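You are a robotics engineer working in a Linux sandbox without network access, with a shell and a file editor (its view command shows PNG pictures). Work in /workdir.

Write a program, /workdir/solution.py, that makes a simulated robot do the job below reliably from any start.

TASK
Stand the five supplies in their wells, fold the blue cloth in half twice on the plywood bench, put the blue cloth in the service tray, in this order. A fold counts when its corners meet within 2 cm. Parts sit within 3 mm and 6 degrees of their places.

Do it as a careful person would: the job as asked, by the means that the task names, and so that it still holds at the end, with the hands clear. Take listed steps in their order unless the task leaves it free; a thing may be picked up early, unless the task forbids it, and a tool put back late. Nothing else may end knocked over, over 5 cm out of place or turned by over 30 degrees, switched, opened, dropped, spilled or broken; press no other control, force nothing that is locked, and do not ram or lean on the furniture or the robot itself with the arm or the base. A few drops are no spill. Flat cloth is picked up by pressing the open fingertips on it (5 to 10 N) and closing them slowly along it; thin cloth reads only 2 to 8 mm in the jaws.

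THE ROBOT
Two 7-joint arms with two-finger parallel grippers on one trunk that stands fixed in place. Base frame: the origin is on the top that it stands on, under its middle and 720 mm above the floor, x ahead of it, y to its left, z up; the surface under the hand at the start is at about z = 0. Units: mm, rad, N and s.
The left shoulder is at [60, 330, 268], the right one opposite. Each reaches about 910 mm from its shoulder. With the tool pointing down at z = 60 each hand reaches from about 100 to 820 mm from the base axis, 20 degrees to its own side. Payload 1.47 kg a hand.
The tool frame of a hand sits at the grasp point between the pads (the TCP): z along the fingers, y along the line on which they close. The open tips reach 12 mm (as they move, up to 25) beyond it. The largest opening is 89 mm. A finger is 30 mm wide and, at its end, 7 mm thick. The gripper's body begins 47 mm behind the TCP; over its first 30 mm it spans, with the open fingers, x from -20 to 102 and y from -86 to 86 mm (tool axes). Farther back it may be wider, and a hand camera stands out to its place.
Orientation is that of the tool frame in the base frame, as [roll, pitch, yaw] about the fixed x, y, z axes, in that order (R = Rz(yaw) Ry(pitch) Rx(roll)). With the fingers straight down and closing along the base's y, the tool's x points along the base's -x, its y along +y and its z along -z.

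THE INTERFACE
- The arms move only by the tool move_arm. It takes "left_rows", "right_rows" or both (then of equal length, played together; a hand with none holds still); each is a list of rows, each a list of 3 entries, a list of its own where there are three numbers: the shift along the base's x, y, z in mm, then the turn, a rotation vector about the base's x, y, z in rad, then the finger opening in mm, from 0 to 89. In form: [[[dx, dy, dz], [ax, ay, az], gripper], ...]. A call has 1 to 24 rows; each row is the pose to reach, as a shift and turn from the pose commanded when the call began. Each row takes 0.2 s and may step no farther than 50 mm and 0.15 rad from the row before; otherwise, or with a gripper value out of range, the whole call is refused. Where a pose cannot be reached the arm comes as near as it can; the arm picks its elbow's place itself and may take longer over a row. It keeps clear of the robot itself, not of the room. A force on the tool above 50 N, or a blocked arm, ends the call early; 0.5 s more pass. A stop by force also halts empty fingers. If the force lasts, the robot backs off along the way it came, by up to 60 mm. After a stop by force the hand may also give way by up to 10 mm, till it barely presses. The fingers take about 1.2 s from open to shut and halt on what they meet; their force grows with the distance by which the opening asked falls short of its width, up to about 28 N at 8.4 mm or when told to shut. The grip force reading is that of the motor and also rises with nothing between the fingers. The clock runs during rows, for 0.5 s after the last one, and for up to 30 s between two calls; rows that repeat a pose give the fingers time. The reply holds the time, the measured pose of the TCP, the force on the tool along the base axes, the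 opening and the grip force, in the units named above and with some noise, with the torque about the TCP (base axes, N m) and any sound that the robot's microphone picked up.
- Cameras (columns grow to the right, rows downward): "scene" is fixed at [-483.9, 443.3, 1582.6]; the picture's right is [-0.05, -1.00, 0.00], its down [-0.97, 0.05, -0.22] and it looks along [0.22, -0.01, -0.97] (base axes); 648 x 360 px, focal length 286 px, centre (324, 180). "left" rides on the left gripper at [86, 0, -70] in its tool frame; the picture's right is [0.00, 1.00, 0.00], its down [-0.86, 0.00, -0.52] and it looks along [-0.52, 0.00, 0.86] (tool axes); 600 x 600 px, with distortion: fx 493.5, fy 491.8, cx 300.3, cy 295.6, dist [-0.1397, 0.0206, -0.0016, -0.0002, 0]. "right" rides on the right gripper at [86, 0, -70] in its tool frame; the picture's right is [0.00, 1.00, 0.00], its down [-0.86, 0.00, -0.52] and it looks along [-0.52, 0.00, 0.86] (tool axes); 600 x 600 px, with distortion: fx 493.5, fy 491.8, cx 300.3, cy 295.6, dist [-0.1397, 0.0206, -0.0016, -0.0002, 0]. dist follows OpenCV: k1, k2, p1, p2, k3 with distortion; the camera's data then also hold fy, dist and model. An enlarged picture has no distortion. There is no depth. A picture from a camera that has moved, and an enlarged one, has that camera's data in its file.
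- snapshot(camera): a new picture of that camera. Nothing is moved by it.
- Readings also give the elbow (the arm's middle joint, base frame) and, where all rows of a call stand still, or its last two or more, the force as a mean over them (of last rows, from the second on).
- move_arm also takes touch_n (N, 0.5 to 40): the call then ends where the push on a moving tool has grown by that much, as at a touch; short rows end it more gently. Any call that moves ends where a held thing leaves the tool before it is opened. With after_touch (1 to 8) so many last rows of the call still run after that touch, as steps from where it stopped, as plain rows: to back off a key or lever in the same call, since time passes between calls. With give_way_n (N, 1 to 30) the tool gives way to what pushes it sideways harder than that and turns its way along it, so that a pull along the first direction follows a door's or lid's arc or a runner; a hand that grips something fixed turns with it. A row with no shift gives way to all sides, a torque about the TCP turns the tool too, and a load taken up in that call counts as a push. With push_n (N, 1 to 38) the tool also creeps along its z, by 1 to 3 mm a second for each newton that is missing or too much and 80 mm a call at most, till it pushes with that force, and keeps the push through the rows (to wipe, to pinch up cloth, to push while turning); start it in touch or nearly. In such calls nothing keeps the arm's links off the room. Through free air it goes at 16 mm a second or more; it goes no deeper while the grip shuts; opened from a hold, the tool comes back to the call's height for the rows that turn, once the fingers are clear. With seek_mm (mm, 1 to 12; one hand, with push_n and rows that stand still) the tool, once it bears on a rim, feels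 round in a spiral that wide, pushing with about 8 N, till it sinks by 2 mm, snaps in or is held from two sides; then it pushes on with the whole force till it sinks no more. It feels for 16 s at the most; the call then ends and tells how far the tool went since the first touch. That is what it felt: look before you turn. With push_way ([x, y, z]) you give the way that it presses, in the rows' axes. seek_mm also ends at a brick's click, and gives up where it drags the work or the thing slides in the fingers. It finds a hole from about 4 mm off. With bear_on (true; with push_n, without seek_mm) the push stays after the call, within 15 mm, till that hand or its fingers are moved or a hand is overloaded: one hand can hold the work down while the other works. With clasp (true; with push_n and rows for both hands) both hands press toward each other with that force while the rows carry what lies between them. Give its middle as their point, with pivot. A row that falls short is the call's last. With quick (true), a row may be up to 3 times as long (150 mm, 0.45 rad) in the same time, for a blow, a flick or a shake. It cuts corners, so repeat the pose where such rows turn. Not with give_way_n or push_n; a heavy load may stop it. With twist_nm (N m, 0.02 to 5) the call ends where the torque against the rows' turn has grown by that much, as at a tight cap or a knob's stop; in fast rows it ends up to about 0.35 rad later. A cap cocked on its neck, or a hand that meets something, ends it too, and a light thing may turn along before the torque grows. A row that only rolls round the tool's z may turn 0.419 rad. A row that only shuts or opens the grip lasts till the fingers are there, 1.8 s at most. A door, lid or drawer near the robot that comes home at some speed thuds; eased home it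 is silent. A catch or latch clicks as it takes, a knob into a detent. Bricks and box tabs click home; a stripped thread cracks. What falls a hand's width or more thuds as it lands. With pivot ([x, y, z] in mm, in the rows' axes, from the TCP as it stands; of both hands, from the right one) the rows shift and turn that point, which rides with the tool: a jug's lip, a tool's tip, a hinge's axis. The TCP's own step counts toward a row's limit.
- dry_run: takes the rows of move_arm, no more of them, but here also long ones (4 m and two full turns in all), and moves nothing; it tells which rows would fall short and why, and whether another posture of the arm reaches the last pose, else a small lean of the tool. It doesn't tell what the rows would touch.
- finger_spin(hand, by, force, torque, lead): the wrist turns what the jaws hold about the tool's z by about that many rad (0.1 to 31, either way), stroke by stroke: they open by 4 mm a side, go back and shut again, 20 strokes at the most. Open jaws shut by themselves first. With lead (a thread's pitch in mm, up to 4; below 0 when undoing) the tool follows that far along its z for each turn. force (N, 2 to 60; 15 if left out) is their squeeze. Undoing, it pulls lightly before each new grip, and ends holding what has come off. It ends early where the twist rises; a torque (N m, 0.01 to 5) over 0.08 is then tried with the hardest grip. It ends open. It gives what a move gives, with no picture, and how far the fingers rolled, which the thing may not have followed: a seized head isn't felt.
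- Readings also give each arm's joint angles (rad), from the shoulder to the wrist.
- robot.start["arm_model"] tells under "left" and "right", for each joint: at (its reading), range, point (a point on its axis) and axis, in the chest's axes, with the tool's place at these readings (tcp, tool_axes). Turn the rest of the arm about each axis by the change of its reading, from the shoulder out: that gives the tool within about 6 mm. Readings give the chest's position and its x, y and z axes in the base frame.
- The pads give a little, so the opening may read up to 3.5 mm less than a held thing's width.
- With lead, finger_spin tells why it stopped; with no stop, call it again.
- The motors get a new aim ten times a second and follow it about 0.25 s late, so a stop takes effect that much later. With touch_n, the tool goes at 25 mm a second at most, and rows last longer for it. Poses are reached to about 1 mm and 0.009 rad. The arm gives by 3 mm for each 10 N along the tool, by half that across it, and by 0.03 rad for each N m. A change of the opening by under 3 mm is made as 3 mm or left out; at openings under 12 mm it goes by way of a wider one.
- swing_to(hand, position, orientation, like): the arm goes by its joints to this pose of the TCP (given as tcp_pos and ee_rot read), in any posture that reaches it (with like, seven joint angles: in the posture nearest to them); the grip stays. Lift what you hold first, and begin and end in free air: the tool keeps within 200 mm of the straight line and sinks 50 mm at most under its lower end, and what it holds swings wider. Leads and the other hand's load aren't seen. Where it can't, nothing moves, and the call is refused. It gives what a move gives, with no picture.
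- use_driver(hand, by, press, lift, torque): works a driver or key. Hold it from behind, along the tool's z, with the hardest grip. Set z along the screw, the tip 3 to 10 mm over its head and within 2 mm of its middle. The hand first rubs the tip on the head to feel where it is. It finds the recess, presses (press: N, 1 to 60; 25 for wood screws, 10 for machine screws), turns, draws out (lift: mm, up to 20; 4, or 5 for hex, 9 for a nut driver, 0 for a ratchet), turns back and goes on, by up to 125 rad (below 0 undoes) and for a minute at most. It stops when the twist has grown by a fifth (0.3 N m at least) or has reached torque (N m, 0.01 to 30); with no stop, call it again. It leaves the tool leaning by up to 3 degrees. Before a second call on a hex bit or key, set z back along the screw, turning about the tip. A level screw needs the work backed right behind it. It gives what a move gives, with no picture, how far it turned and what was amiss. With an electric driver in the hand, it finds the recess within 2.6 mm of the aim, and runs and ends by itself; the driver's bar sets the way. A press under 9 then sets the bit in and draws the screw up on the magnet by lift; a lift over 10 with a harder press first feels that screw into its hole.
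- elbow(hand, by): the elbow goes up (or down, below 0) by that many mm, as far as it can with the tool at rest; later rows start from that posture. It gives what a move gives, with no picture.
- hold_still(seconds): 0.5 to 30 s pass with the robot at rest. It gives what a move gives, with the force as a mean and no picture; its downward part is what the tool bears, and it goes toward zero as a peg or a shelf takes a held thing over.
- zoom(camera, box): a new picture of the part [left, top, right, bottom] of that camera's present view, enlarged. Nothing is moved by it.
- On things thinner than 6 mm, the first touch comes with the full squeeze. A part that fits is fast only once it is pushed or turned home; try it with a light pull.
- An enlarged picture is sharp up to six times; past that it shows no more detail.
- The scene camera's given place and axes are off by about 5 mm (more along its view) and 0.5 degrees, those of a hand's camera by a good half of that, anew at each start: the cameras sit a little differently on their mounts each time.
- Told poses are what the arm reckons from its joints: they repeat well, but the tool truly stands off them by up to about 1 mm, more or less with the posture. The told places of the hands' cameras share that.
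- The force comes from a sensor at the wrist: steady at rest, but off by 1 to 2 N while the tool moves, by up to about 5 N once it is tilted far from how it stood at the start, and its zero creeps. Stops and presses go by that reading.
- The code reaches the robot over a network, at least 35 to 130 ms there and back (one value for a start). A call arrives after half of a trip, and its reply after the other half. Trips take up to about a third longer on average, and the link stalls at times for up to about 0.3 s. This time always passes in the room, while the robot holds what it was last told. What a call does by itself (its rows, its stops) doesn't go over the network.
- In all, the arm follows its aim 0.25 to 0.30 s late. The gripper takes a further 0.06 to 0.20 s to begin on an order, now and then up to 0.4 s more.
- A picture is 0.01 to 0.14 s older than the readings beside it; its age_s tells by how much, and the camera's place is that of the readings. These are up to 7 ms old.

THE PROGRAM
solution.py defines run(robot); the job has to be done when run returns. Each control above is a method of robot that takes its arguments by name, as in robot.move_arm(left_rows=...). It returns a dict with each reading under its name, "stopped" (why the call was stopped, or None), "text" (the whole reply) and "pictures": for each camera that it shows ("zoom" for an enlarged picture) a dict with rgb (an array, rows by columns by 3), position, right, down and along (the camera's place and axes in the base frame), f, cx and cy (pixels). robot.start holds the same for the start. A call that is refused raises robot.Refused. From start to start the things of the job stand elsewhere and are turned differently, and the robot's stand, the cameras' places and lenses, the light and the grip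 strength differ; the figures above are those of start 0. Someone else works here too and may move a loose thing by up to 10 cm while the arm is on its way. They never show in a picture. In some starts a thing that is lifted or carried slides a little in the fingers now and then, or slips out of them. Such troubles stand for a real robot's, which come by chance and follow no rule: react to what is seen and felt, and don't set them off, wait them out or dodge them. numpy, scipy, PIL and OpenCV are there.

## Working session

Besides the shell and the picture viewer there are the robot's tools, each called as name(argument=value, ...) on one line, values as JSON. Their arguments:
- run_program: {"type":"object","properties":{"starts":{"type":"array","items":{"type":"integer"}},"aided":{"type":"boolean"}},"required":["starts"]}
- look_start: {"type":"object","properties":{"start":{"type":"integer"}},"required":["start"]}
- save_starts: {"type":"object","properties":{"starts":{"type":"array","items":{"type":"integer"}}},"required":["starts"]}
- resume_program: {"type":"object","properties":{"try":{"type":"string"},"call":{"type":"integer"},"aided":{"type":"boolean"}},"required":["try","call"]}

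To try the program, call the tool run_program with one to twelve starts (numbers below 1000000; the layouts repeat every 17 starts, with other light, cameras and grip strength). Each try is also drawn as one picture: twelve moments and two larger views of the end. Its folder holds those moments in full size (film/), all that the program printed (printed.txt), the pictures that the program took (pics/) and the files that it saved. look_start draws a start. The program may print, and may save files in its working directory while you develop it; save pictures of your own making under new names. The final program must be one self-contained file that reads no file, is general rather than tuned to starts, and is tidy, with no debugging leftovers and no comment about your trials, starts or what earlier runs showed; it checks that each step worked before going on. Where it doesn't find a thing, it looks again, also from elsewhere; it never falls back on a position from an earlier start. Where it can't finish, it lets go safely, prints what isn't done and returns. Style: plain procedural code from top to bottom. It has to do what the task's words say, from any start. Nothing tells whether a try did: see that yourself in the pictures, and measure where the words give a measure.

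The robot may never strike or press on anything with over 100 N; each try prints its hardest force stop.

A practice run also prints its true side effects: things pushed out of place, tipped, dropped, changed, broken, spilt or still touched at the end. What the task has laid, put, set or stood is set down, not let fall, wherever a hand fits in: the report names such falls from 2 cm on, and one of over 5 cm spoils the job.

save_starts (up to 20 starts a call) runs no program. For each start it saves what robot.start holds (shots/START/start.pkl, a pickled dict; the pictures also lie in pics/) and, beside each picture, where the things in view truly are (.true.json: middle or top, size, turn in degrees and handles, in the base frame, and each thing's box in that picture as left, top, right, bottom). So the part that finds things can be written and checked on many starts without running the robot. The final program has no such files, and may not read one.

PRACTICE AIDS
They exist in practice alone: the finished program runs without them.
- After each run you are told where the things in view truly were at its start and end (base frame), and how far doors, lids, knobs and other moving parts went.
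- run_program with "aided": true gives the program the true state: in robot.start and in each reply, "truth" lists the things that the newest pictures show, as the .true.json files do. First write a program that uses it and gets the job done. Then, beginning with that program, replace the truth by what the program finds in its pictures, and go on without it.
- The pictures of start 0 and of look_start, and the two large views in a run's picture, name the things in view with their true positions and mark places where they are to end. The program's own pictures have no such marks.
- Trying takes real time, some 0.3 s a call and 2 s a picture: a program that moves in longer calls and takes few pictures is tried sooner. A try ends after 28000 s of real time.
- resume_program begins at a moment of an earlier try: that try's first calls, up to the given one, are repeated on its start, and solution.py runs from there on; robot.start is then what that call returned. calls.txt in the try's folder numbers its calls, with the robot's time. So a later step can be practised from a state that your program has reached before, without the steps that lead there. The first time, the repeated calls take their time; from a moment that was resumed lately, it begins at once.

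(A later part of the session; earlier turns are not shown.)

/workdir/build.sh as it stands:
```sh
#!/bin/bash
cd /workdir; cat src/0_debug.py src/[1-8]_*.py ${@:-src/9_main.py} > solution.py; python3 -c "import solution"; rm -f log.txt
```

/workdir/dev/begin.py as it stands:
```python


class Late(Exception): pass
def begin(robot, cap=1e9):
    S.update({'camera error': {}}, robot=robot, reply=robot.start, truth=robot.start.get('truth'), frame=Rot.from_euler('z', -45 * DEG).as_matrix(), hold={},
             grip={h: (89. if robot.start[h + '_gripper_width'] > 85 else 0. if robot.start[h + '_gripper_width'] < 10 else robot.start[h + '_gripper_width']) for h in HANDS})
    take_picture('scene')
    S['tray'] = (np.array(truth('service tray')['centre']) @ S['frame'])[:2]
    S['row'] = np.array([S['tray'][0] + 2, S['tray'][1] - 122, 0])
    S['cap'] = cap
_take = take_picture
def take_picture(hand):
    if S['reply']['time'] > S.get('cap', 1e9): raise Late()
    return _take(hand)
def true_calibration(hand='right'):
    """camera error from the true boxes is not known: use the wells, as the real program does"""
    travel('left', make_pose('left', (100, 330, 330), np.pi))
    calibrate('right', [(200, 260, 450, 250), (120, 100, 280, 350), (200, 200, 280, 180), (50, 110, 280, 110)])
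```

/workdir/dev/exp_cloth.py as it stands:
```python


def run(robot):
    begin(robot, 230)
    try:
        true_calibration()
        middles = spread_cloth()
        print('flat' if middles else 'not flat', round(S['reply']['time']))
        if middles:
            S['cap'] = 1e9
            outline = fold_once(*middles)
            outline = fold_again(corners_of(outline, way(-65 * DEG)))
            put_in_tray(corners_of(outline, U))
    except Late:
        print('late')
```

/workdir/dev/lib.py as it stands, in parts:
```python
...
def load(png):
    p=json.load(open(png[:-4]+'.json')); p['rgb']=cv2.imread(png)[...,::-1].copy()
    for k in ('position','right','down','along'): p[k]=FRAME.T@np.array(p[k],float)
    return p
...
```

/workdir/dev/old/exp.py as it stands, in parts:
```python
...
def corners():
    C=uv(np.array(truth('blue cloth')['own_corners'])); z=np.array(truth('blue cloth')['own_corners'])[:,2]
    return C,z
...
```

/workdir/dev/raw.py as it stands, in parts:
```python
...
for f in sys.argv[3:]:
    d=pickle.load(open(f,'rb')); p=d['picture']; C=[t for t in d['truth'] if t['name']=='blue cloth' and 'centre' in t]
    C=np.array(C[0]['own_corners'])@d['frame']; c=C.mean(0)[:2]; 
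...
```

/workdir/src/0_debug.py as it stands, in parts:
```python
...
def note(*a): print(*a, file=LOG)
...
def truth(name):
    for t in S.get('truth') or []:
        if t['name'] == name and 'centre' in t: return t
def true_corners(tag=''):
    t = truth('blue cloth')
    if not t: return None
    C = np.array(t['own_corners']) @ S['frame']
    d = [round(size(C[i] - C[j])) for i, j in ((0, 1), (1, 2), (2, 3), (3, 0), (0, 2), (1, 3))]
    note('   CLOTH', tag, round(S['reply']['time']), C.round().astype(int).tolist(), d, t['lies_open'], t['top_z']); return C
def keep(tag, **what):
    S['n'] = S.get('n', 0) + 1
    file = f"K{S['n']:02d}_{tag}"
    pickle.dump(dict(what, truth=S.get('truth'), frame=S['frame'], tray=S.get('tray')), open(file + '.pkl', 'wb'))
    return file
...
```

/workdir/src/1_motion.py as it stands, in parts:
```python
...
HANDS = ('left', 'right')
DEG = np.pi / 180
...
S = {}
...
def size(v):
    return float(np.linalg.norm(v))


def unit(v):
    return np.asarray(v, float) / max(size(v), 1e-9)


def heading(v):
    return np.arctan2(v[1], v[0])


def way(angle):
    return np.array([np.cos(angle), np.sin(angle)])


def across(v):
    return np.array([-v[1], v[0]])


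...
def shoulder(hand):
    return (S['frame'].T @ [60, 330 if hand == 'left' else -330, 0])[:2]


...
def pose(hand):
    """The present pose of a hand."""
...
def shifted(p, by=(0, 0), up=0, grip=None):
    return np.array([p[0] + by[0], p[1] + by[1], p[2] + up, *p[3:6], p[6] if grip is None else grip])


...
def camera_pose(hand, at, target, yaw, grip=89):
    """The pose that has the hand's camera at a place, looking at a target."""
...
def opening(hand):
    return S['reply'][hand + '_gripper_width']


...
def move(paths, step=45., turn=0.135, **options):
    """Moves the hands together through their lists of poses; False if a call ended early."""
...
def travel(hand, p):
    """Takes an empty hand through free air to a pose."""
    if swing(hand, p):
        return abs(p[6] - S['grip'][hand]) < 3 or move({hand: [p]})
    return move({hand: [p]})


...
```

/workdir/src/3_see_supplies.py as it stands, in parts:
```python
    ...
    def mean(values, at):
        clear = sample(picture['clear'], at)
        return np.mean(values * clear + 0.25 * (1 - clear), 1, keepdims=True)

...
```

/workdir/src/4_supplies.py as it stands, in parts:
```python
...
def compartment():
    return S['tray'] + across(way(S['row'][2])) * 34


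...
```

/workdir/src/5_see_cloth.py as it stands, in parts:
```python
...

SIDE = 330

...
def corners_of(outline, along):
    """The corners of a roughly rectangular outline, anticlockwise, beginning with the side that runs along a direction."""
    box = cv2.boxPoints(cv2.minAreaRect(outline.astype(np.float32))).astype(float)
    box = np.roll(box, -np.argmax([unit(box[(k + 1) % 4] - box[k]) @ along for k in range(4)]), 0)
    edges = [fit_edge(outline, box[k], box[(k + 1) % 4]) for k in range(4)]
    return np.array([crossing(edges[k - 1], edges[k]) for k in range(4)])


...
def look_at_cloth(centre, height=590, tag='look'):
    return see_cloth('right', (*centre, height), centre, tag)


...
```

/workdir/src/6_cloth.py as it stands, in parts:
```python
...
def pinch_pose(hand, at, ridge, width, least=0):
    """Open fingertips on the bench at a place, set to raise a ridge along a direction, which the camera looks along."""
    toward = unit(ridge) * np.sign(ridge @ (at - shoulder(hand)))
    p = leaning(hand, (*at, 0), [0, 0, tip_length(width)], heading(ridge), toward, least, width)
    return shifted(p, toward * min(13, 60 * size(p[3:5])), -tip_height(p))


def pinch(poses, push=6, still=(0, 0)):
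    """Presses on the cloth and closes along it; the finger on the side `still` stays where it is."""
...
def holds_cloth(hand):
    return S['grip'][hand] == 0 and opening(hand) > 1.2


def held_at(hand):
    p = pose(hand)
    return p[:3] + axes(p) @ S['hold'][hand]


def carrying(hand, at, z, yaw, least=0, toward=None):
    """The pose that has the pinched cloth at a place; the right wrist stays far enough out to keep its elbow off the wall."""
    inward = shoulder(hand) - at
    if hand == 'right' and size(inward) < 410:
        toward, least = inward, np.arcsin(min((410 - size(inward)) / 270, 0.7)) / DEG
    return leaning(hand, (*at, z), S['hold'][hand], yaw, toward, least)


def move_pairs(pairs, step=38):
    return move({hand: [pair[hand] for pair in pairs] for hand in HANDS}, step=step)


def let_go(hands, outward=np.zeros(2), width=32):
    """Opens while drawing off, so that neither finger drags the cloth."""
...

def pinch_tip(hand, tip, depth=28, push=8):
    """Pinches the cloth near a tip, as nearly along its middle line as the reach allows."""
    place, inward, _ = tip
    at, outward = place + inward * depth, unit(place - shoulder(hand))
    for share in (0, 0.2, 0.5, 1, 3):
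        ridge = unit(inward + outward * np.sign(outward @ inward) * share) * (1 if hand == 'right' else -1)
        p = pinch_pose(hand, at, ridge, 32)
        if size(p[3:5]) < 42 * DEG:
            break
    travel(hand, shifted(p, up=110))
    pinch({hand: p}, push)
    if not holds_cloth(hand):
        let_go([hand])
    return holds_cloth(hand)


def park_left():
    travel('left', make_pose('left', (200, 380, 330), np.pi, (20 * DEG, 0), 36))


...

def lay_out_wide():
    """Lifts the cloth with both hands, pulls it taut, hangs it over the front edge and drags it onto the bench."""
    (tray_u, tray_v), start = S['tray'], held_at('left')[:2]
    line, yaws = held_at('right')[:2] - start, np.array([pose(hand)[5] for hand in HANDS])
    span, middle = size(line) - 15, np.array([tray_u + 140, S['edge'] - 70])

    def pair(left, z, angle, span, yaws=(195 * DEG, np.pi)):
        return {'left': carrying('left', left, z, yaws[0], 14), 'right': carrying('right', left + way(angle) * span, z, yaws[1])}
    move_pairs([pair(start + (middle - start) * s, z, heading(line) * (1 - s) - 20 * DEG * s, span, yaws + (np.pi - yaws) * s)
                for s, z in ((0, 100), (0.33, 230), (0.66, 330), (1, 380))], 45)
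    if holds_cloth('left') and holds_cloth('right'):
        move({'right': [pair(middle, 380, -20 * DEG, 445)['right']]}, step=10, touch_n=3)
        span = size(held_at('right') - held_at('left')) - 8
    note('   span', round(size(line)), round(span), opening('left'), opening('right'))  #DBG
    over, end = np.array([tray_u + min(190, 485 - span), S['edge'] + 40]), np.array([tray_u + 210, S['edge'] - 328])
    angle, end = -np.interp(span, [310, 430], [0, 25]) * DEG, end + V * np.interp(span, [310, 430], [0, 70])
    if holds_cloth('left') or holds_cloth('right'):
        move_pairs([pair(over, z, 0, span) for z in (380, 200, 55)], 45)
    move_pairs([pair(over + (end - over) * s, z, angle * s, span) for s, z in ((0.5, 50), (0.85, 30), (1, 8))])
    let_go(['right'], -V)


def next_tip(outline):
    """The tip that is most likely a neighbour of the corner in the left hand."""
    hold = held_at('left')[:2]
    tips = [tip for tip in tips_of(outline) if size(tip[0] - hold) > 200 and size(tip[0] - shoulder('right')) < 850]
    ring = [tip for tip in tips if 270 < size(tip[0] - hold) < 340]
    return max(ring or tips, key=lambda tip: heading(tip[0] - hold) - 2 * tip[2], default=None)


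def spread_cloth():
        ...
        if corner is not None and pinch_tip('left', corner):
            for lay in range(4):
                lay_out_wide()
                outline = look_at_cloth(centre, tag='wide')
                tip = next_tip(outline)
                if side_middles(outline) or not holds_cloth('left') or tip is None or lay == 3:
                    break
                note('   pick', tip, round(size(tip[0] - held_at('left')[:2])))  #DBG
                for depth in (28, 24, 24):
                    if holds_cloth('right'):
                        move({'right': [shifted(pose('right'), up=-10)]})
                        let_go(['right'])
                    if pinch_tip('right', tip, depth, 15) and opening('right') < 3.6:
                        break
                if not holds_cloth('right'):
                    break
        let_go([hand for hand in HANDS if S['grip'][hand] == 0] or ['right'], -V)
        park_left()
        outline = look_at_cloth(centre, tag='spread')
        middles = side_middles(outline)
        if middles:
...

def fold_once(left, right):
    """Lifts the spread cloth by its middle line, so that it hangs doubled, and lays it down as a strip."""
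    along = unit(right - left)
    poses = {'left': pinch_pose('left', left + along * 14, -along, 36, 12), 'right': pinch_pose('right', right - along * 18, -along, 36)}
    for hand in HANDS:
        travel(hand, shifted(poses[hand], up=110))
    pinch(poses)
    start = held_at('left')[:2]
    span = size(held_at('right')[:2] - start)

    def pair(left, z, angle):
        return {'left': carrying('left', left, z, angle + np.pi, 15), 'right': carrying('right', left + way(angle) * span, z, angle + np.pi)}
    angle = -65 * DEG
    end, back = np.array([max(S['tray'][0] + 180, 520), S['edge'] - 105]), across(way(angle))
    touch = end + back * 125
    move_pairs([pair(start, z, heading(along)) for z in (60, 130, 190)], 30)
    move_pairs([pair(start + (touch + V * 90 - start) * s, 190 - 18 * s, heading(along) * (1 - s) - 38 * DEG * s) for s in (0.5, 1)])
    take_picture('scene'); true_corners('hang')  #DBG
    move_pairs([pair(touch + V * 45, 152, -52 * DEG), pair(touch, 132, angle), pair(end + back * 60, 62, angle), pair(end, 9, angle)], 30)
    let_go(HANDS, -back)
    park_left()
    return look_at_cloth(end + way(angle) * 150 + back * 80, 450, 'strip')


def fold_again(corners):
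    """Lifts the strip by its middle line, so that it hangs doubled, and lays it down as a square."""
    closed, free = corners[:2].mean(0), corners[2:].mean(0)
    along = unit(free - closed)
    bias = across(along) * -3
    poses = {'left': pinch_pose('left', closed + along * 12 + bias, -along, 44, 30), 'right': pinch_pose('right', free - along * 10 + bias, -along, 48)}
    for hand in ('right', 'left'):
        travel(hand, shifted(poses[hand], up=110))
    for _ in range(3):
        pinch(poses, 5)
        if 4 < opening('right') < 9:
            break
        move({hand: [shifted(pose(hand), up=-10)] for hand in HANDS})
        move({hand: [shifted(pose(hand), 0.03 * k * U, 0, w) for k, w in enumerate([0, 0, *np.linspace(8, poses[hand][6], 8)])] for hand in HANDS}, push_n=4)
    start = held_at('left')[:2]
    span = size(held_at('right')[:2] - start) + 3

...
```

View /tmp/m.png

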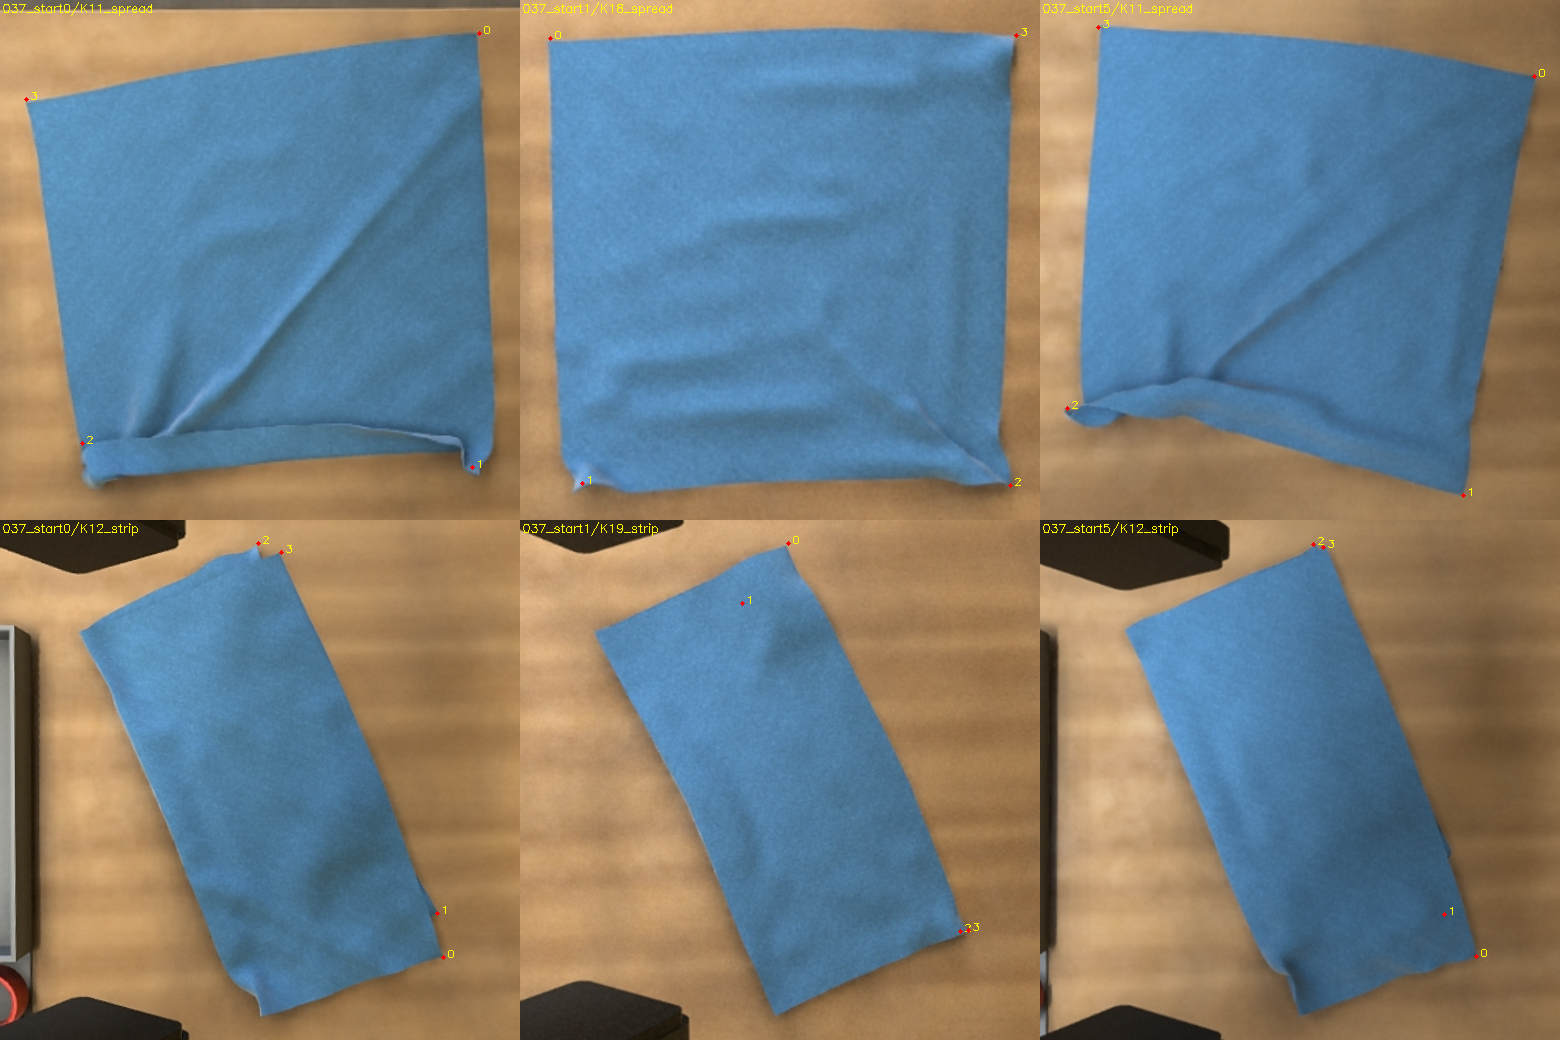

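```bash
cd /workdir && python3 - <<'E'
import pickle
d=pickle.load(open('runs/037_start1/K18_spread.pkl','rb'))
print([t for t in d['truth'] if t['name']=='blue cloth'])
s=open('src/6_cloth.py').read()
a=s.index('def lay_out_wide'); b=s.index('def next_tip')
s=s[:a]+'''def lay_out_wide(slack):
    """Lifts the cloth with both hands and lays it down by dragging it."""
    tray_u, edge, start = S['tray'][0], S['edge'], held_at('left')[:2]
    line, yaws = held_at('right')[:2] - start, np.array([pose(hand)[5] for hand in HANDS])
    span, middle = size(line) - slack, np.array([tray_u + 140, edge - 130])

    def pair(left, z, angle, yaws=(180 * DEG, np.pi)):
        return {'left': carrying('left', left, z, yaws[0], 14), 'right': carrying('right', left + way(angle) * span, z, yaws[1])}
    forward = span > 335 and S['variant']
    move_pairs([pair(start + (middle - start) * s, z, heading(line) * (1 - s) - 25 * DEG * s, yaws + (np.pi - yaws) * s)
                for s, z in ((0, 100), (0.33, 230), (0.66, 330), (1, 380))], 45)
    note('   span', round(size(line)), round(span), opening('left'), opening('right'))  #DBG
    if forward or not (holds_cloth('left') and holds_cloth('right')):
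        end, ahead, ends = np.array([max(tray_u + 190, 510), edge - 25]), way(68 * DEG), (158 * DEG, 158 * DEG)
        move_pairs([pair(end - ahead * s, z, -22 * DEG, ends) for s, z in ((350, 310), (345, 275), (220, 205), (60, 45), (0, 8))])
        return let_go(['right'], ahead)
    over, end = np.array([tray_u + min(190, 485 - span), edge + 40]), np.array([tray_u + 210, edge - 325])
    angle, end = -np.interp(span, [310, 430], [0, 25]) * DEG, end + V * np.interp(span, [310, 430], [0, 70])
    ends = np.array([215, 145]) * DEG if S['variant'] else np.array([195, 180]) * DEG
    move_pairs([pair(over, z, 0) for z in (380, 200, 55)], 45)
    move_pairs([pair(over + (end - over) * s, z, angle * s, ends) for s, z in ((0.5, 50), (0.85, 30), (1, 8))])
    let_go(['right'], -V)


'''+s[b:]
s=s.replace("return max(ring or tips, key=lambda tip: heading(tip[0] - hold) - 2 * tip[2], default=None)","return min(ring or tips, key=lambda tip: tip[2], default=None)").replace("if 270 < size(tip[0] - hold) < 340]","if 262 < size(tip[0] - hold) < 340]")
s=s.replace("lay_out_wide()\n","lay_out_wide(-15 if lay == 0 else 2)\n")
s=s.replace("for depth in (28, 24, 24):","for depth, push in ((38, 8), (38, 12), (44, 8), (34, 12)):").replace("pinch_tip('right', tip, depth, 15) and opening('right') < 3.6","pinch_tip('right', tip, depth, push) and 1.6 < opening('right') < 3.6")
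s=s.replace("def pinch_tip(hand, tip, depth=28, push=8):","def pinch_tip(hand, tip, depth=30, push=8):").replace("p = pinch_pose(hand, at, ridge, 32)","p = pinch_pose(hand, at, ridge, 36)")
a=s.index('def fold_once')
s=s[:a]+'''def fold_once(left, right):
    """Lifts the spread cloth by its middle line, so that it hangs doubled, and lays it down as a strip."""
    along = unit(right - left)
    poses = {'left': pinch_pose('left', left + along * 14, -along, 36, 12), 'right': pinch_pose('right', right - along * 18, -along, 36)}
    for hand in HANDS:
        travel(hand, shifted(poses[hand], up=110))
    pinch(poses)
    start = held_at('left')[:2]
    span = size(held_at('right')[:2] - start)

    def pair(left, z, angle):
        return {'left': carrying('left', left, z, angle + np.pi, 15), 'right': carrying('right', left + way(angle) * span, z, angle + np.pi)}
    origin = np.array([max(S['tray'][0], 340), S['edge']])
    move_pairs([pair(start, z, heading(along)) for z in (60, 130, 195)], 30)
    move_pairs([pair(origin + [195, 32], z, 0) for z in (195, 40)])
    take_picture('scene'); true_corners('hang')  #DBG
    move_pairs([pair(origin + at, z, angle * DEG) for at, z, angle in
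                (((245, 5), 40, -22), ((260, -35), 35, -45), ((240, -82), 30, -65), ((180, -110), 9, -65))], 30)
    let_go(HANDS, way(-155 * DEG))
    park_left()
    return look_at_cloth(origin + [315, -215], 450, 'strip')


def fold_again(corners):
    """Lifts the strip by its middle line, so that it hangs doubled, and lays it down as a square."""
    closed, free = corners[:2].mean(0), corners[2:].mean(0)
    along = unit(free - closed)
    for k, (width, push) in enumerate(((48, 3), (60, 3), (48, 2), (60, 5))):
        poses = {'left': pinch_pose('left', closed + along * 12, -along, width, 30), 'right': pinch_pose('right', free - along * 12, -along, width)}
        if k == 0:
            for hand in ('right', 'left'):
                travel(hand, shifted(poses[hand], up=110))
        pinch(poses, push)
        if 4 < opening('right') or k == 3:
            break
        move({hand: [shifted(pose(hand), up=-10)] for hand in HANDS})
        move({hand: [shifted(pose(hand), 0.03 * k * U, 0, w) for k, w in enumerate([0, 0, *np.linspace(8, width, 8)])] for hand in HANDS}, push_n=3)
    start = held_at('left')[:2]
    span = size(held_at('right')[:2] - start) + 3

    def pair(left, z, angle):
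        return {'left': carrying('left', left, z, angle + np.pi, 34, way(angle) + unit(left - shoulder('left'))),
                'right': carrying('right', left + way(angle) * span, z, angle + np.pi, 0, across(way(angle)))}
    origin = np.array([S['tray'][0], S['edge']])
    move({hand: [shifted(pose(hand), up=z) for z in (25, 95, 170)] for hand in HANDS}, step=15)
    take_picture('scene'); true_corners('lifted'); note('   lifted', opening('left'), opening('right'))  #DBG
    move_pairs([pair(origin + [235, 32], z, 0) for z in (190, 40)], 35)
    take_picture('scene'); true_corners('hang')  #DBG
    move_pairs([pair(origin + at, z, angle * DEG) for at, z, angle in
                (((250, -10), 40, -15), ((255, -55), 35, -35), ((235, -95), 30, -50), ((200, -125), 10, -50))], 30)
    let_go(HANDS, way(-140 * DEG))
    park_left()
    return look_at_cloth(origin + [310, -125], 330, 'square')


def put_in_tray(corners):
    """Drags the folded cloth by its fold over the tray's wall into the compartment."""
    fold, ahead = corners[:2].mean(0), unit(corners[:2].mean(0) - corners[2:].mean(0))
    p = pinch_pose('right', fold - ahead * 19, across(ahead), 48)
    p[3:5] -= ahead * 3 * DEG
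    travel('right', shifted(p, up=110))
    pinch({'right': p}, 5, -ahead)
    start, middle = held_at('right')[:2], compartment()
    turn = 270 * DEG - p[5]
    move({'right': [carrying('right', at, z, p[5] + turn * s) for at, z, s in
                    ((start + ahead * 45, 35, 0.4), (middle + U * 150, 65, 1), (middle + U * 40, 60, 1), (middle - U * 40, 40, 1), (middle - U * 70, 18, 1))]}, step=25)
    let_go(['right'], -U, 30)
    travel('right', camera_pose('right', np.array([*(compartment() + [120, 150]), 350]), [*compartment(), 0], np.pi))
    picture = take_picture('right'); true_corners('tray'); keep('tray', picture=picture)  #DBG
'''
open('src/6_cloth.py','w').write(s)
s=open('src/5_see_cloth.py').read()
s=s.replace("SIDE = 330","SIDE = 336")
open('src/5_see_cloth.py','w').write(s)
s=open('dev/exp_cloth.py').read()
s=s.replace("put_in_tray(corners_of(outline, U))","put_in_tray(corners_of(outline, way(-50 * DEG)))").replace("    try:","    S['variant'] = int(truth('blue cloth')['centre'][0]) % 3 > 0; print('variant', S['variant'])\n    try:").replace('230','190')
open('dev/exp_cloth.py','w').write(s)
print([x%3>0 for x in (616,483,532,650,640,589,583,528,590,558)])
E
./build.sh dev/begin.py dev/exp_cloth.py
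```

```text
[{'name': 'blue cloth', 'centre': [547.0, -311.0, 2.0], 'corners': [[539.0, -78.0, 1.0], [328.0, -322.0, 19.0], [546.0, -542.0, 3.0], [779.0, -315.0, 1.0]], 'top_z': 22.0, 'own_corners': [[539.0, -78.0, 1.0], [328.0, -322.0, 19.0], [546.0, -542.0, 3.0], [779.0, -315.0, 1.0]], 'lies_open': 0.95}]
[True, False, True, True, True, True, True, False, True, False]
```

```bash
cd /workdir; wc -l src/*.py dev/*.py solution.py; cat src/5_see_cloth.py src/6_cloth.py dev/exp_cloth.py dev/begin.py
```

```text
    39 src/0_debug.py
   269 src/1_motion.py
   124 src/2_tray.py
   173 src/3_see_supplies.py
   297 src/4_supplies.py
   104 src/5_see_cloth.py
   235 src/6_cloth.py
    15 src/9_main.py
    18 dev/begin.py
    17 dev/crop.py
    16 dev/data.py
    22 dev/exp.py
    16 dev/exp_cloth.py
    16 dev/exp_park.py
    23 dev/exp_roll.py
    10 dev/exp_supplies.py
    35 dev/exp_views.py
    13 dev/grid.py
    17 dev/kin.py
    17 dev/lib.py
    12 dev/mont.py
    16 dev/raw.py
    14 dev/seq.py
    26 dev/t_survey.py
  1275 solution.py
  2819 total


# ---------------------------------------------------------------- seeing the cloth

SIDE = 336


def cloth_outline(top, low):
    """The outline of the largest blue patch in a top view, or None."""
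    red, green, blue = cv2.split(cv2.GaussianBlur(top, (0, 0), 0.8))
    blueness = (blue - red) / (blue + red + 12)
    core = ((blueness > 0.18) & (green > 1.1 * red) & (blue > 25)).astype(np.uint8)
    core = cv2.morphologyEx(core, cv2.MORPH_OPEN, disc(3))
    if core.sum() < 1500:
        return None
    bench = cv2.dilate(core, disc(31)) > cv2.dilate(core, disc(15))
    limit = np.median(blueness[bench])
    near = cv2.dilate(core, disc(13)) | cv2.morphologyEx(core, cv2.MORPH_CLOSE, disc(35))
    mask = near & (blueness > (limit + np.median(blueness[core > 0])) / 2 - 0.08)
    mask = cv2.morphologyEx(mask, cv2.MORPH_OPEN, disc(3))
    contours = cv2.findContours(mask, cv2.RETR_EXTERNAL, cv2.CHAIN_APPROX_NONE)[0]
    return max(contours, key=cv2.contourArea)[:, 0] + np.asarray(low, float)


def area_of(outline):
    return cv2.contourArea(outline.astype(np.float32))


def tips_of(outline, radius=30):
    """The outline's tips, sharpest first, each as (place, inward direction, share of a disc that is cloth)."""
    pixels = np.round(outline - outline.min(0) + radius + 1).astype(np.int32)
    mask = np.zeros(pixels.max(0)[::-1] + radius + 2, np.float32)
    cv2.drawContours(mask, [pixels[:, None]], -1, 1, -1)
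    y, x = np.mgrid[-radius:radius + 1, -radius:radius + 1].astype(np.float32)
    ring = (x * x + y * y <= radius * radius).astype(np.float32)
    share, dx, dy = [cv2.filter2D(mask, -1, k)[pixels[:, 1], pixels[:, 0]] for k in (ring / ring.sum(), ring * x, ring * y)]
    tips = []
    for i in np.argsort(share):
        if share[i] < 0.45 and all(size(outline[i] - tip[0]) > 30 for tip in tips):
            tips.append((outline[i], unit([dx[i], dy[i]]), share[i]))
    return tips


def fit_edge(outline, a, b):
    """The outline's straight edge near a to b, as (point, direction, share of its length that is on the line)."""
    point, along, length = (a + b) / 2, unit(b - a), size(b - a)
    for band in (14, 7, 4):
        s, off = (outline - point) @ along, (outline - point) @ across(along)
        chosen = (abs(s) < length / 2 - 6) & (abs(off) < band)
        if chosen.sum() < 20:
            return point, along, 0
        slope, offset = np.polyfit(s[chosen], off[chosen], 1)
        point, along = point + across(along) * offset, unit(along + across(along) * slope)
    return point, along, len(np.unique(np.floor(s[chosen] / 4))) * 4 / (length - 8)


def crossing(first, second):
    return first[0] + first[1] * np.linalg.solve(np.array([first[1], -second[1]]).T, second[0] - first[0])[0]


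def corners_of(outline, along):
    """The corners of a roughly rectangular outline, anticlockwise, beginning with the side that runs along a direction."""
    box = cv2.boxPoints(cv2.minAreaRect(outline.astype(np.float32))).astype(float)
    box = np.roll(box, -np.argmax([unit(box[(k + 1) % 4] - box[k]) @ along for k in range(4)]), 0)
    edges = [fit_edge(outline, box[k], box[(k + 1) % 4]) for k in range(4)]
    return np.array([crossing(edges[k - 1], edges[k]) for k in range(4)])


def side_middles(outline):
    """The middles of the left and right edges if the cloth lies spread out, else None."""
    tips = [tip[0] for tip in tips_of(outline) if tip[2] < 0.33]
    for a, b in [(a, b) for a in tips for b in tips]:
        back = across(unit(a - b)) * 200
        if abs(size(b - a) - SIDE) > 16 or unit(b - a)[0] < 0.9 or area_of(outline) < 0.8 * SIDE**2 or (outline.mean(0) - a) @ back < 0:
            continue
        front, left, right = fit_edge(outline, a, b), fit_edge(outline, a, a + back), fit_edge(outline, b, b + back)
        note('   edges', a, b, np.round([front[2], left[2], right[2]], 2).tolist())  #DBG
        if min(front[2], left[2], right[2]) > 0.8:
            return crossing(front, left) + left[1] * SIDE / 2, crossing(front, right) + right[1] * SIDE / 2
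    return None


def see_cloth(hand, camera, target, tag='look'):
    """Looks from a place at the bench right of the tray; gives the cloth's outline or None."""
    travel(hand, camera_pose(hand, np.array(camera), [*target, 0], np.pi))
    picture = take_picture(hand)
    low = np.round([S['tray'][0] + 124, -400])
    S['view'] = top_view(picture, low, (low[0] + 640, 500), 2.), low
    outline = cloth_outline(*S['view'])
    keep_cloth(tag, picture, *S['view'], outline, [t[0] for t in tips_of(outline)] if outline is not None else [])  #DBG
    return outline


def look_at_cloth(centre, height=590, tag='look'):
    return see_cloth('right', (*centre, height), centre, tag)


def front_edge():
    """Where the plywood ends toward the front in the last view."""
    top, low = S['view']
    red, _, blue = cv2.split(top[:, 180:430])
    warmth = np.median((red - blue) / (red + blue + 12), 1)
    v = low[1] + np.arange(3, len(warmth) - 3)
    return v[np.argmax((warmth[:-6] - warmth[6:]) * (v > S['tray'][1] + TRAY_HALF[1]) * (np.median(red, 1)[6:] > 3))]


# ---------------------------------------------------------------- handling the cloth

def pinch_pose(hand, at, ridge, width, least=0):
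    """Open fingertips on the bench at a place, set to raise a ridge along a direction, which the camera looks along."""
    toward = unit(ridge) * np.sign(ridge @ (at - shoulder(hand)))
    p = leaning(hand, (*at, 0), [0, 0, tip_length(width)], heading(ridge), toward, least, width)
    return shifted(p, toward * min(13, 60 * size(p[3:5])), -tip_height(p))


def pinch(poses, push=6, still=(0, 0)):
    """Presses on the cloth and closes along it; the finger on the side `still` stays where it is."""
    move({hand: [shifted(p, up=45), shifted(p, up=8)] for hand, p in poses.items()}, step=30)
    for _ in range(3):
        rows = {}
        for hand in poses:
            p, width = pose(hand), max(opening(hand), 6)
            widths = [width] * 3 + list(np.linspace(width, 6, 9)[1:]) + [0, 0]
            rows[hand] = [shifted(p, np.multiply(still, (width - max(w, 6)) / 2) + 0.03 * k, 0, w) for k, w in enumerate(widths)]
        if move(rows, push_n=push):
            break
    for hand in poses:
        S['hold'][hand] = np.array([-np.clip(axes(pose(hand))[2, 0] * 40, -12, 12), 0, 22])
    move({hand: [shifted(pose(hand), up=14)] for hand in poses})
    note('   pinched', {h: opening(h) for h in poses})  #DBG


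def holds_cloth(hand):
    return S['grip'][hand] == 0 and opening(hand) > 1.2


def held_at(hand):
    p = pose(hand)
    return p[:3] + axes(p) @ S['hold'][hand]


def carrying(hand, at, z, yaw, least=0, toward=None):
    """The pose that has the pinched cloth at a place; the right wrist stays far enough out to keep its elbow off the wall."""
    inward = shoulder(hand) - at
    if hand == 'right' and size(inward) < 410:
        toward, least = inward, np.arcsin(min((410 - size(inward)) / 270, 0.7)) / DEG
    return leaning(hand, (*at, z), S['hold'][hand], yaw, toward, least)


def move_pairs(pairs, step=38):
    return move({hand: [pair[hand] for pair in pairs] for hand in HANDS}, step=step)


def let_go(hands, outward=np.zeros(2), width=32):
    """Opens while drawing off, so that neither finger drags the cloth."""
    rows = {}
    for hand in hands:
        steps = [(14, 6, 0), (22, 10, 0)] + [(width, width / 2 - 1 + by, up) for by, up in ((0, 3), (2, 15), (4, 40), (4, 110))]
        rows[hand] = [shifted(pose(hand), outward * by, up, w) for w, by, up in steps]
        rows[hand] = [shifted(p, up=max(0, 2 - tip_height(p))) for p in rows[hand]]
    for _ in range(2):
        if move(rows):
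            break


def pinch_tip(hand, tip, depth=30, push=8):
    """Pinches the cloth near a tip, as nearly along its middle line as the reach allows."""
    place, inward, _ = tip
    at, outward = place + inward * depth, unit(place - shoulder(hand))
    for share in (0, 0.2, 0.5, 1, 3):
        ridge = unit(inward + outward * np.sign(outward @ inward) * share) * (1 if hand == 'right' else -1)
        p = pinch_pose(hand, at, ridge, 36)
        if size(p[3:5]) < 42 * DEG:
            break
    travel(hand, shifted(p, up=110))
    pinch({hand: p}, push)
    if not holds_cloth(hand):
        let_go([hand])
    return holds_cloth(hand)


def park_left():
    travel('left', make_pose('left', (200, 380, 330), np.pi, (20 * DEG, 0), 36))


def drag_out():
    """Hangs the held cloth over the front edge and drags it onto the bench; gives its trailing corner, or None."""
    start, along = np.array([max(S['tray'][0] + 155, 490), S['edge'] + 45]), way(-80 * DEG)
    here, yaw = held_at('right')[:2], pose('right')[5]
    move({'right': [carrying('right', here, 200, yaw), carrying('right', (here + start) / 2, 430, yaw)]})
    if not holds_cloth('right'):
        return None
    move({'right': [carrying('right', start, z, np.pi) for z in (480, 250, 70)] + [carrying('right', start + along * 380, 60, np.pi)]})
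    target, drawn = start + along * 110, 380
    while drawn < 580:
        outline = see_cloth('left', (*(target - U * 50), 300), target, 'trail')
        if outline is not None and outline[:, 1].max() < S['edge'] - 8:
            return min(tips_of(outline), key=lambda tip: tip[0] @ along + 100 * tip[2], default=None)
        drawn += 48
        move({'right': [carrying('right', start + along * drawn, 45, np.pi)]})
    return None


def lay_out_wide(slack):
    """Lifts the cloth with both hands and lays it down by dragging it."""
    tray_u, edge, start = S['tray'][0], S['edge'], held_at('left')[:2]
    line, yaws = held_at('right')[:2] - start, np.array([pose(hand)[5] for hand in HANDS])
    span, middle = size(line) - slack, np.array([tray_u + 140, edge - 130])

    def pair(left, z, angle, yaws=(180 * DEG, np.pi)):
        return {'left': carrying('left', left, z, yaws[0], 14), 'right': carrying('right', left + way(angle) * span, z, yaws[1])}
    forward = span > 335 and S['variant']
    move_pairs([pair(start + (middle - start) * s, z, heading(line) * (1 - s) - 25 * DEG * s, yaws + (np.pi - yaws) * s)
                for s, z in ((0, 100), (0.33, 230), (0.66, 330), (1, 380))], 45)
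    note('   span', round(size(line)), round(span), opening('left'), opening('right'))  #DBG
    if forward or not (holds_cloth('left') and holds_cloth('right')):
        end, ahead, ends = np.array([max(tray_u + 190, 510), edge - 25]), way(68 * DEG), (158 * DEG, 158 * DEG)
        move_pairs([pair(end - ahead * s, z, -22 * DEG, ends) for s, z in ((350, 310), (345, 275), (220, 205), (60, 45), (0, 8))])
        return let_go(['right'], ahead)
    over, end = np.array([tray_u + min(190, 485 - span), edge + 40]), np.array([tray_u + 210, edge - 325])
    angle, end = -np.interp(span, [310, 430], [0, 25]) * DEG, end + V * np.interp(span, [310, 430], [0, 70])
    ends = np.array([215, 145]) * DEG if S['variant'] else np.array([195, 180]) * DEG
    move_pairs([pair(over, z, 0) for z in (380, 200, 55)], 45)
    move_pairs([pair(over + (end - over) * s, z, angle * s, ends) for s, z in ((0.5, 50), (0.85, 30), (1, 8))])
    let_go(['right'], -V)


def next_tip(outline):
    """The tip that is most likely a neighbour of the corner in the left hand."""
    hold = held_at('left')[:2]
    tips = [tip for tip in tips_of(outline) if size(tip[0] - hold) > 200 and size(tip[0] - shoulder('right')) < 850]
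    ring = [tip for tip in tips if 262 < size(tip[0] - hold) < 340]
    return min(ring or tips, key=lambda tip: tip[2], default=None)


def spread_cloth():
    """Spreads the cloth flat right of the tray; gives the middles of its side edges, or None."""
    centre = S['tray'] + [365, 55]
    park_left()
    outline = look_at_cloth(centre, tag='heap')
    S['edge'] = front_edge()
    note('   edge', S['edge'])  #DBG
    for attempt in range(4):
        tips = [tip for tip in tips_of(outline) if 400 < size(tip[0] - shoulder('right')) < 760]
        corner = drag_out() if pinch_tip('right', tips[0]) else None
        if corner is not None and pinch_tip('left', corner):
            for lay in range(4):
                lay_out_wide(-15 if lay == 0 else 2)
                outline = look_at_cloth(centre, tag='wide')
                tip = next_tip(outline)
                if side_middles(outline) or not holds_cloth('left') or tip is None or lay == 3:
                    break
                note('   pick', tip, round(size(tip[0] - held_at('left')[:2])))  #DBG
                for depth, push in ((38, 8), (38, 12), (44, 8), (34, 12)):
                    if holds_cloth('right'):
                        move({'right': [shifted(pose('right'), up=-10)]})
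                        let_go(['right'])
                    if pinch_tip('right', tip, depth, push) and 1.6 < opening('right') < 3.6:
                        break
                if not holds_cloth('right'):
                    break
        let_go([hand for hand in HANDS if S['grip'][hand] == 0] or ['right'], -V)
        park_left()
        outline = look_at_cloth(centre, tag='spread')
        middles = side_middles(outline)
        if middles:
            return middles
    return None


def fold_once(left, right):
    """Lifts the spread cloth by its middle line, so that it hangs doubled, and lays it down as a strip."""
    along = unit(right - left)
    poses = {'left': pinch_pose('left', left + along * 14, -along, 36, 12), 'right': pinch_pose('right', right - along * 18, -along, 36)}
    for hand in HANDS:
        travel(hand, shifted(poses[hand], up=110))
    pinch(poses)
    start = held_at('left')[:2]
    span = size(held_at('right')[:2] - start)

    def pair(left, z, angle):
        return {'left': carrying('left', left, z, angle + np.pi, 15), 'right': carrying('right', left + way(angle) * span, z, angle + np.pi)}
    origin = np.array([max(S['tray'][0], 340), S['edge']])
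    move_pairs([pair(start, z, heading(along)) for z in (60, 130, 195)], 30)
    move_pairs([pair(origin + [195, 32], z, 0) for z in (195, 40)])
    take_picture('scene'); true_corners('hang')  #DBG
    move_pairs([pair(origin + at, z, angle * DEG) for at, z, angle in
                (((245, 5), 40, -22), ((260, -35), 35, -45), ((240, -82), 30, -65), ((180, -110), 9, -65))], 30)
    let_go(HANDS, way(-155 * DEG))
    park_left()
    return look_at_cloth(origin + [315, -215], 450, 'strip')


def fold_again(corners):
    """Lifts the strip by its middle line, so that it hangs doubled, and lays it down as a square."""
    closed, free = corners[:2].mean(0), corners[2:].mean(0)
    along = unit(free - closed)
    for k, (width, push) in enumerate(((48, 3), (60, 3), (48, 2), (60, 5))):
        poses = {'left': pinch_pose('left', closed + along * 12, -along, width, 30), 'right': pinch_pose('right', free - along * 12, -along, width)}
        if k == 0:
            for hand in ('right', 'left'):
                travel(hand, shifted(poses[hand], up=110))
        pinch(poses, push)
        if 4 < opening('right') or k == 3:
            break
        move({hand: [shifted(pose(hand), up=-10)] for hand in HANDS})
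        move({hand: [shifted(pose(hand), 0.03 * k * U, 0, w) for k, w in enumerate([0, 0, *np.linspace(8, width, 8)])] for hand in HANDS}, push_n=3)
    start = held_at('left')[:2]
    span = size(held_at('right')[:2] - start) + 3

    def pair(left, z, angle):
        return {'left': carrying('left', left, z, angle + np.pi, 34, way(angle) + unit(left - shoulder('left'))),
                'right': carrying('right', left + way(angle) * span, z, angle + np.pi, 0, across(way(angle)))}
    origin = np.array([S['tray'][0], S['edge']])
    move({hand: [shifted(pose(hand), up=z) for z in (25, 95, 170)] for hand in HANDS}, step=15)
    take_picture('scene'); true_corners('lifted'); note('   lifted', opening('left'), opening('right'))  #DBG
    move_pairs([pair(origin + [235, 32], z, 0) for z in (190, 40)], 35)
    take_picture('scene'); true_corners('hang')  #DBG
    move_pairs([pair(origin + at, z, angle * DEG) for at, z, angle in
                (((250, -10), 40, -15), ((255, -55), 35, -35), ((235, -95), 30, -50), ((200, -125), 10, -50))], 30)
    let_go(HANDS, way(-140 * DEG))
    park_left()
    return look_at_cloth(origin + [310, -125], 330, 'square')


def put_in_tray(corners):
    """Drags the folded cloth by its fold over the tray's wall into the compartment."""
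    fold, ahead = corners[:2].mean(0), unit(corners[:2].mean(0) - corners[2:].mean(0))
    p = pinch_pose('right', fold - ahead * 19, across(ahead), 48)
    p[3:5] -= ahead * 3 * DEG
    travel('right', shifted(p, up=110))
    pinch({'right': p}, 5, -ahead)
    start, middle = held_at('right')[:2], compartment()
    turn = 270 * DEG - p[5]
    move({'right': [carrying('right', at, z, p[5] + turn * s) for at, z, s in
                    ((start + ahead * 45, 35, 0.4), (middle + U * 150, 65, 1), (middle + U * 40, 60, 1), (middle - U * 40, 40, 1), (middle - U * 70, 18, 1))]}, step=25)
    let_go(['right'], -U, 30)
    travel('right', camera_pose('right', np.array([*(compartment() + [120, 150]), 350]), [*compartment(), 0], np.pi))
    picture = take_picture('right'); true_corners('tray'); keep('tray', picture=picture)  #DBG


def run(robot):
    begin(robot, 190)
    S['variant'] = int(truth('blue cloth')['centre'][0]) % 3 > 0; print('variant', S['variant'])
    try:
        true_calibration()
        middles = spread_cloth()
        print('flat' if middles else 'not flat', round(S['reply']['time']))
        if middles:
            S['cap'] = 1e9
            outline = fold_once(*middles)
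            outline = fold_again(corners_of(outline, way(-65 * DEG)))
            put_in_tray(corners_of(outline, way(-50 * DEG)))
    except Late:
        print('late')


class Late(Exception): pass
def begin(robot, cap=1e9):
    S.update({'camera error': {}}, robot=robot, reply=robot.start, truth=robot.start.get('truth'), frame=Rot.from_euler('z', -45 * DEG).as_matrix(), hold={},
             grip={h: (89. if robot.start[h + '_gripper_width'] > 85 else 0. if robot.start[h + '_gripper_width'] < 10 else robot.start[h + '_gripper_width']) for h in HANDS})
    take_picture('scene')
    S['tray'] = (np.array(truth('service tray')['centre']) @ S['frame'])[:2]
    S['row'] = np.array([S['tray'][0] + 2, S['tray'][1] - 122, 0])
    S['cap'] = cap
_take = take_picture
def take_picture(hand):
    if S['reply']['time'] > S.get('cap', 1e9): raise Late()
    return _take(hand)
def true_calibration(hand='right'):
    """camera error from the true boxes is not known: use the wells, as the real program does"""
    travel('left', make_pose('left', (100, 330, 330), np.pi))
    calibrate('right', [(200, 260, 450, 250), (120, 100, 280, 350), (200, 200, 280, 180), (50, 110, 280, 110)])
```

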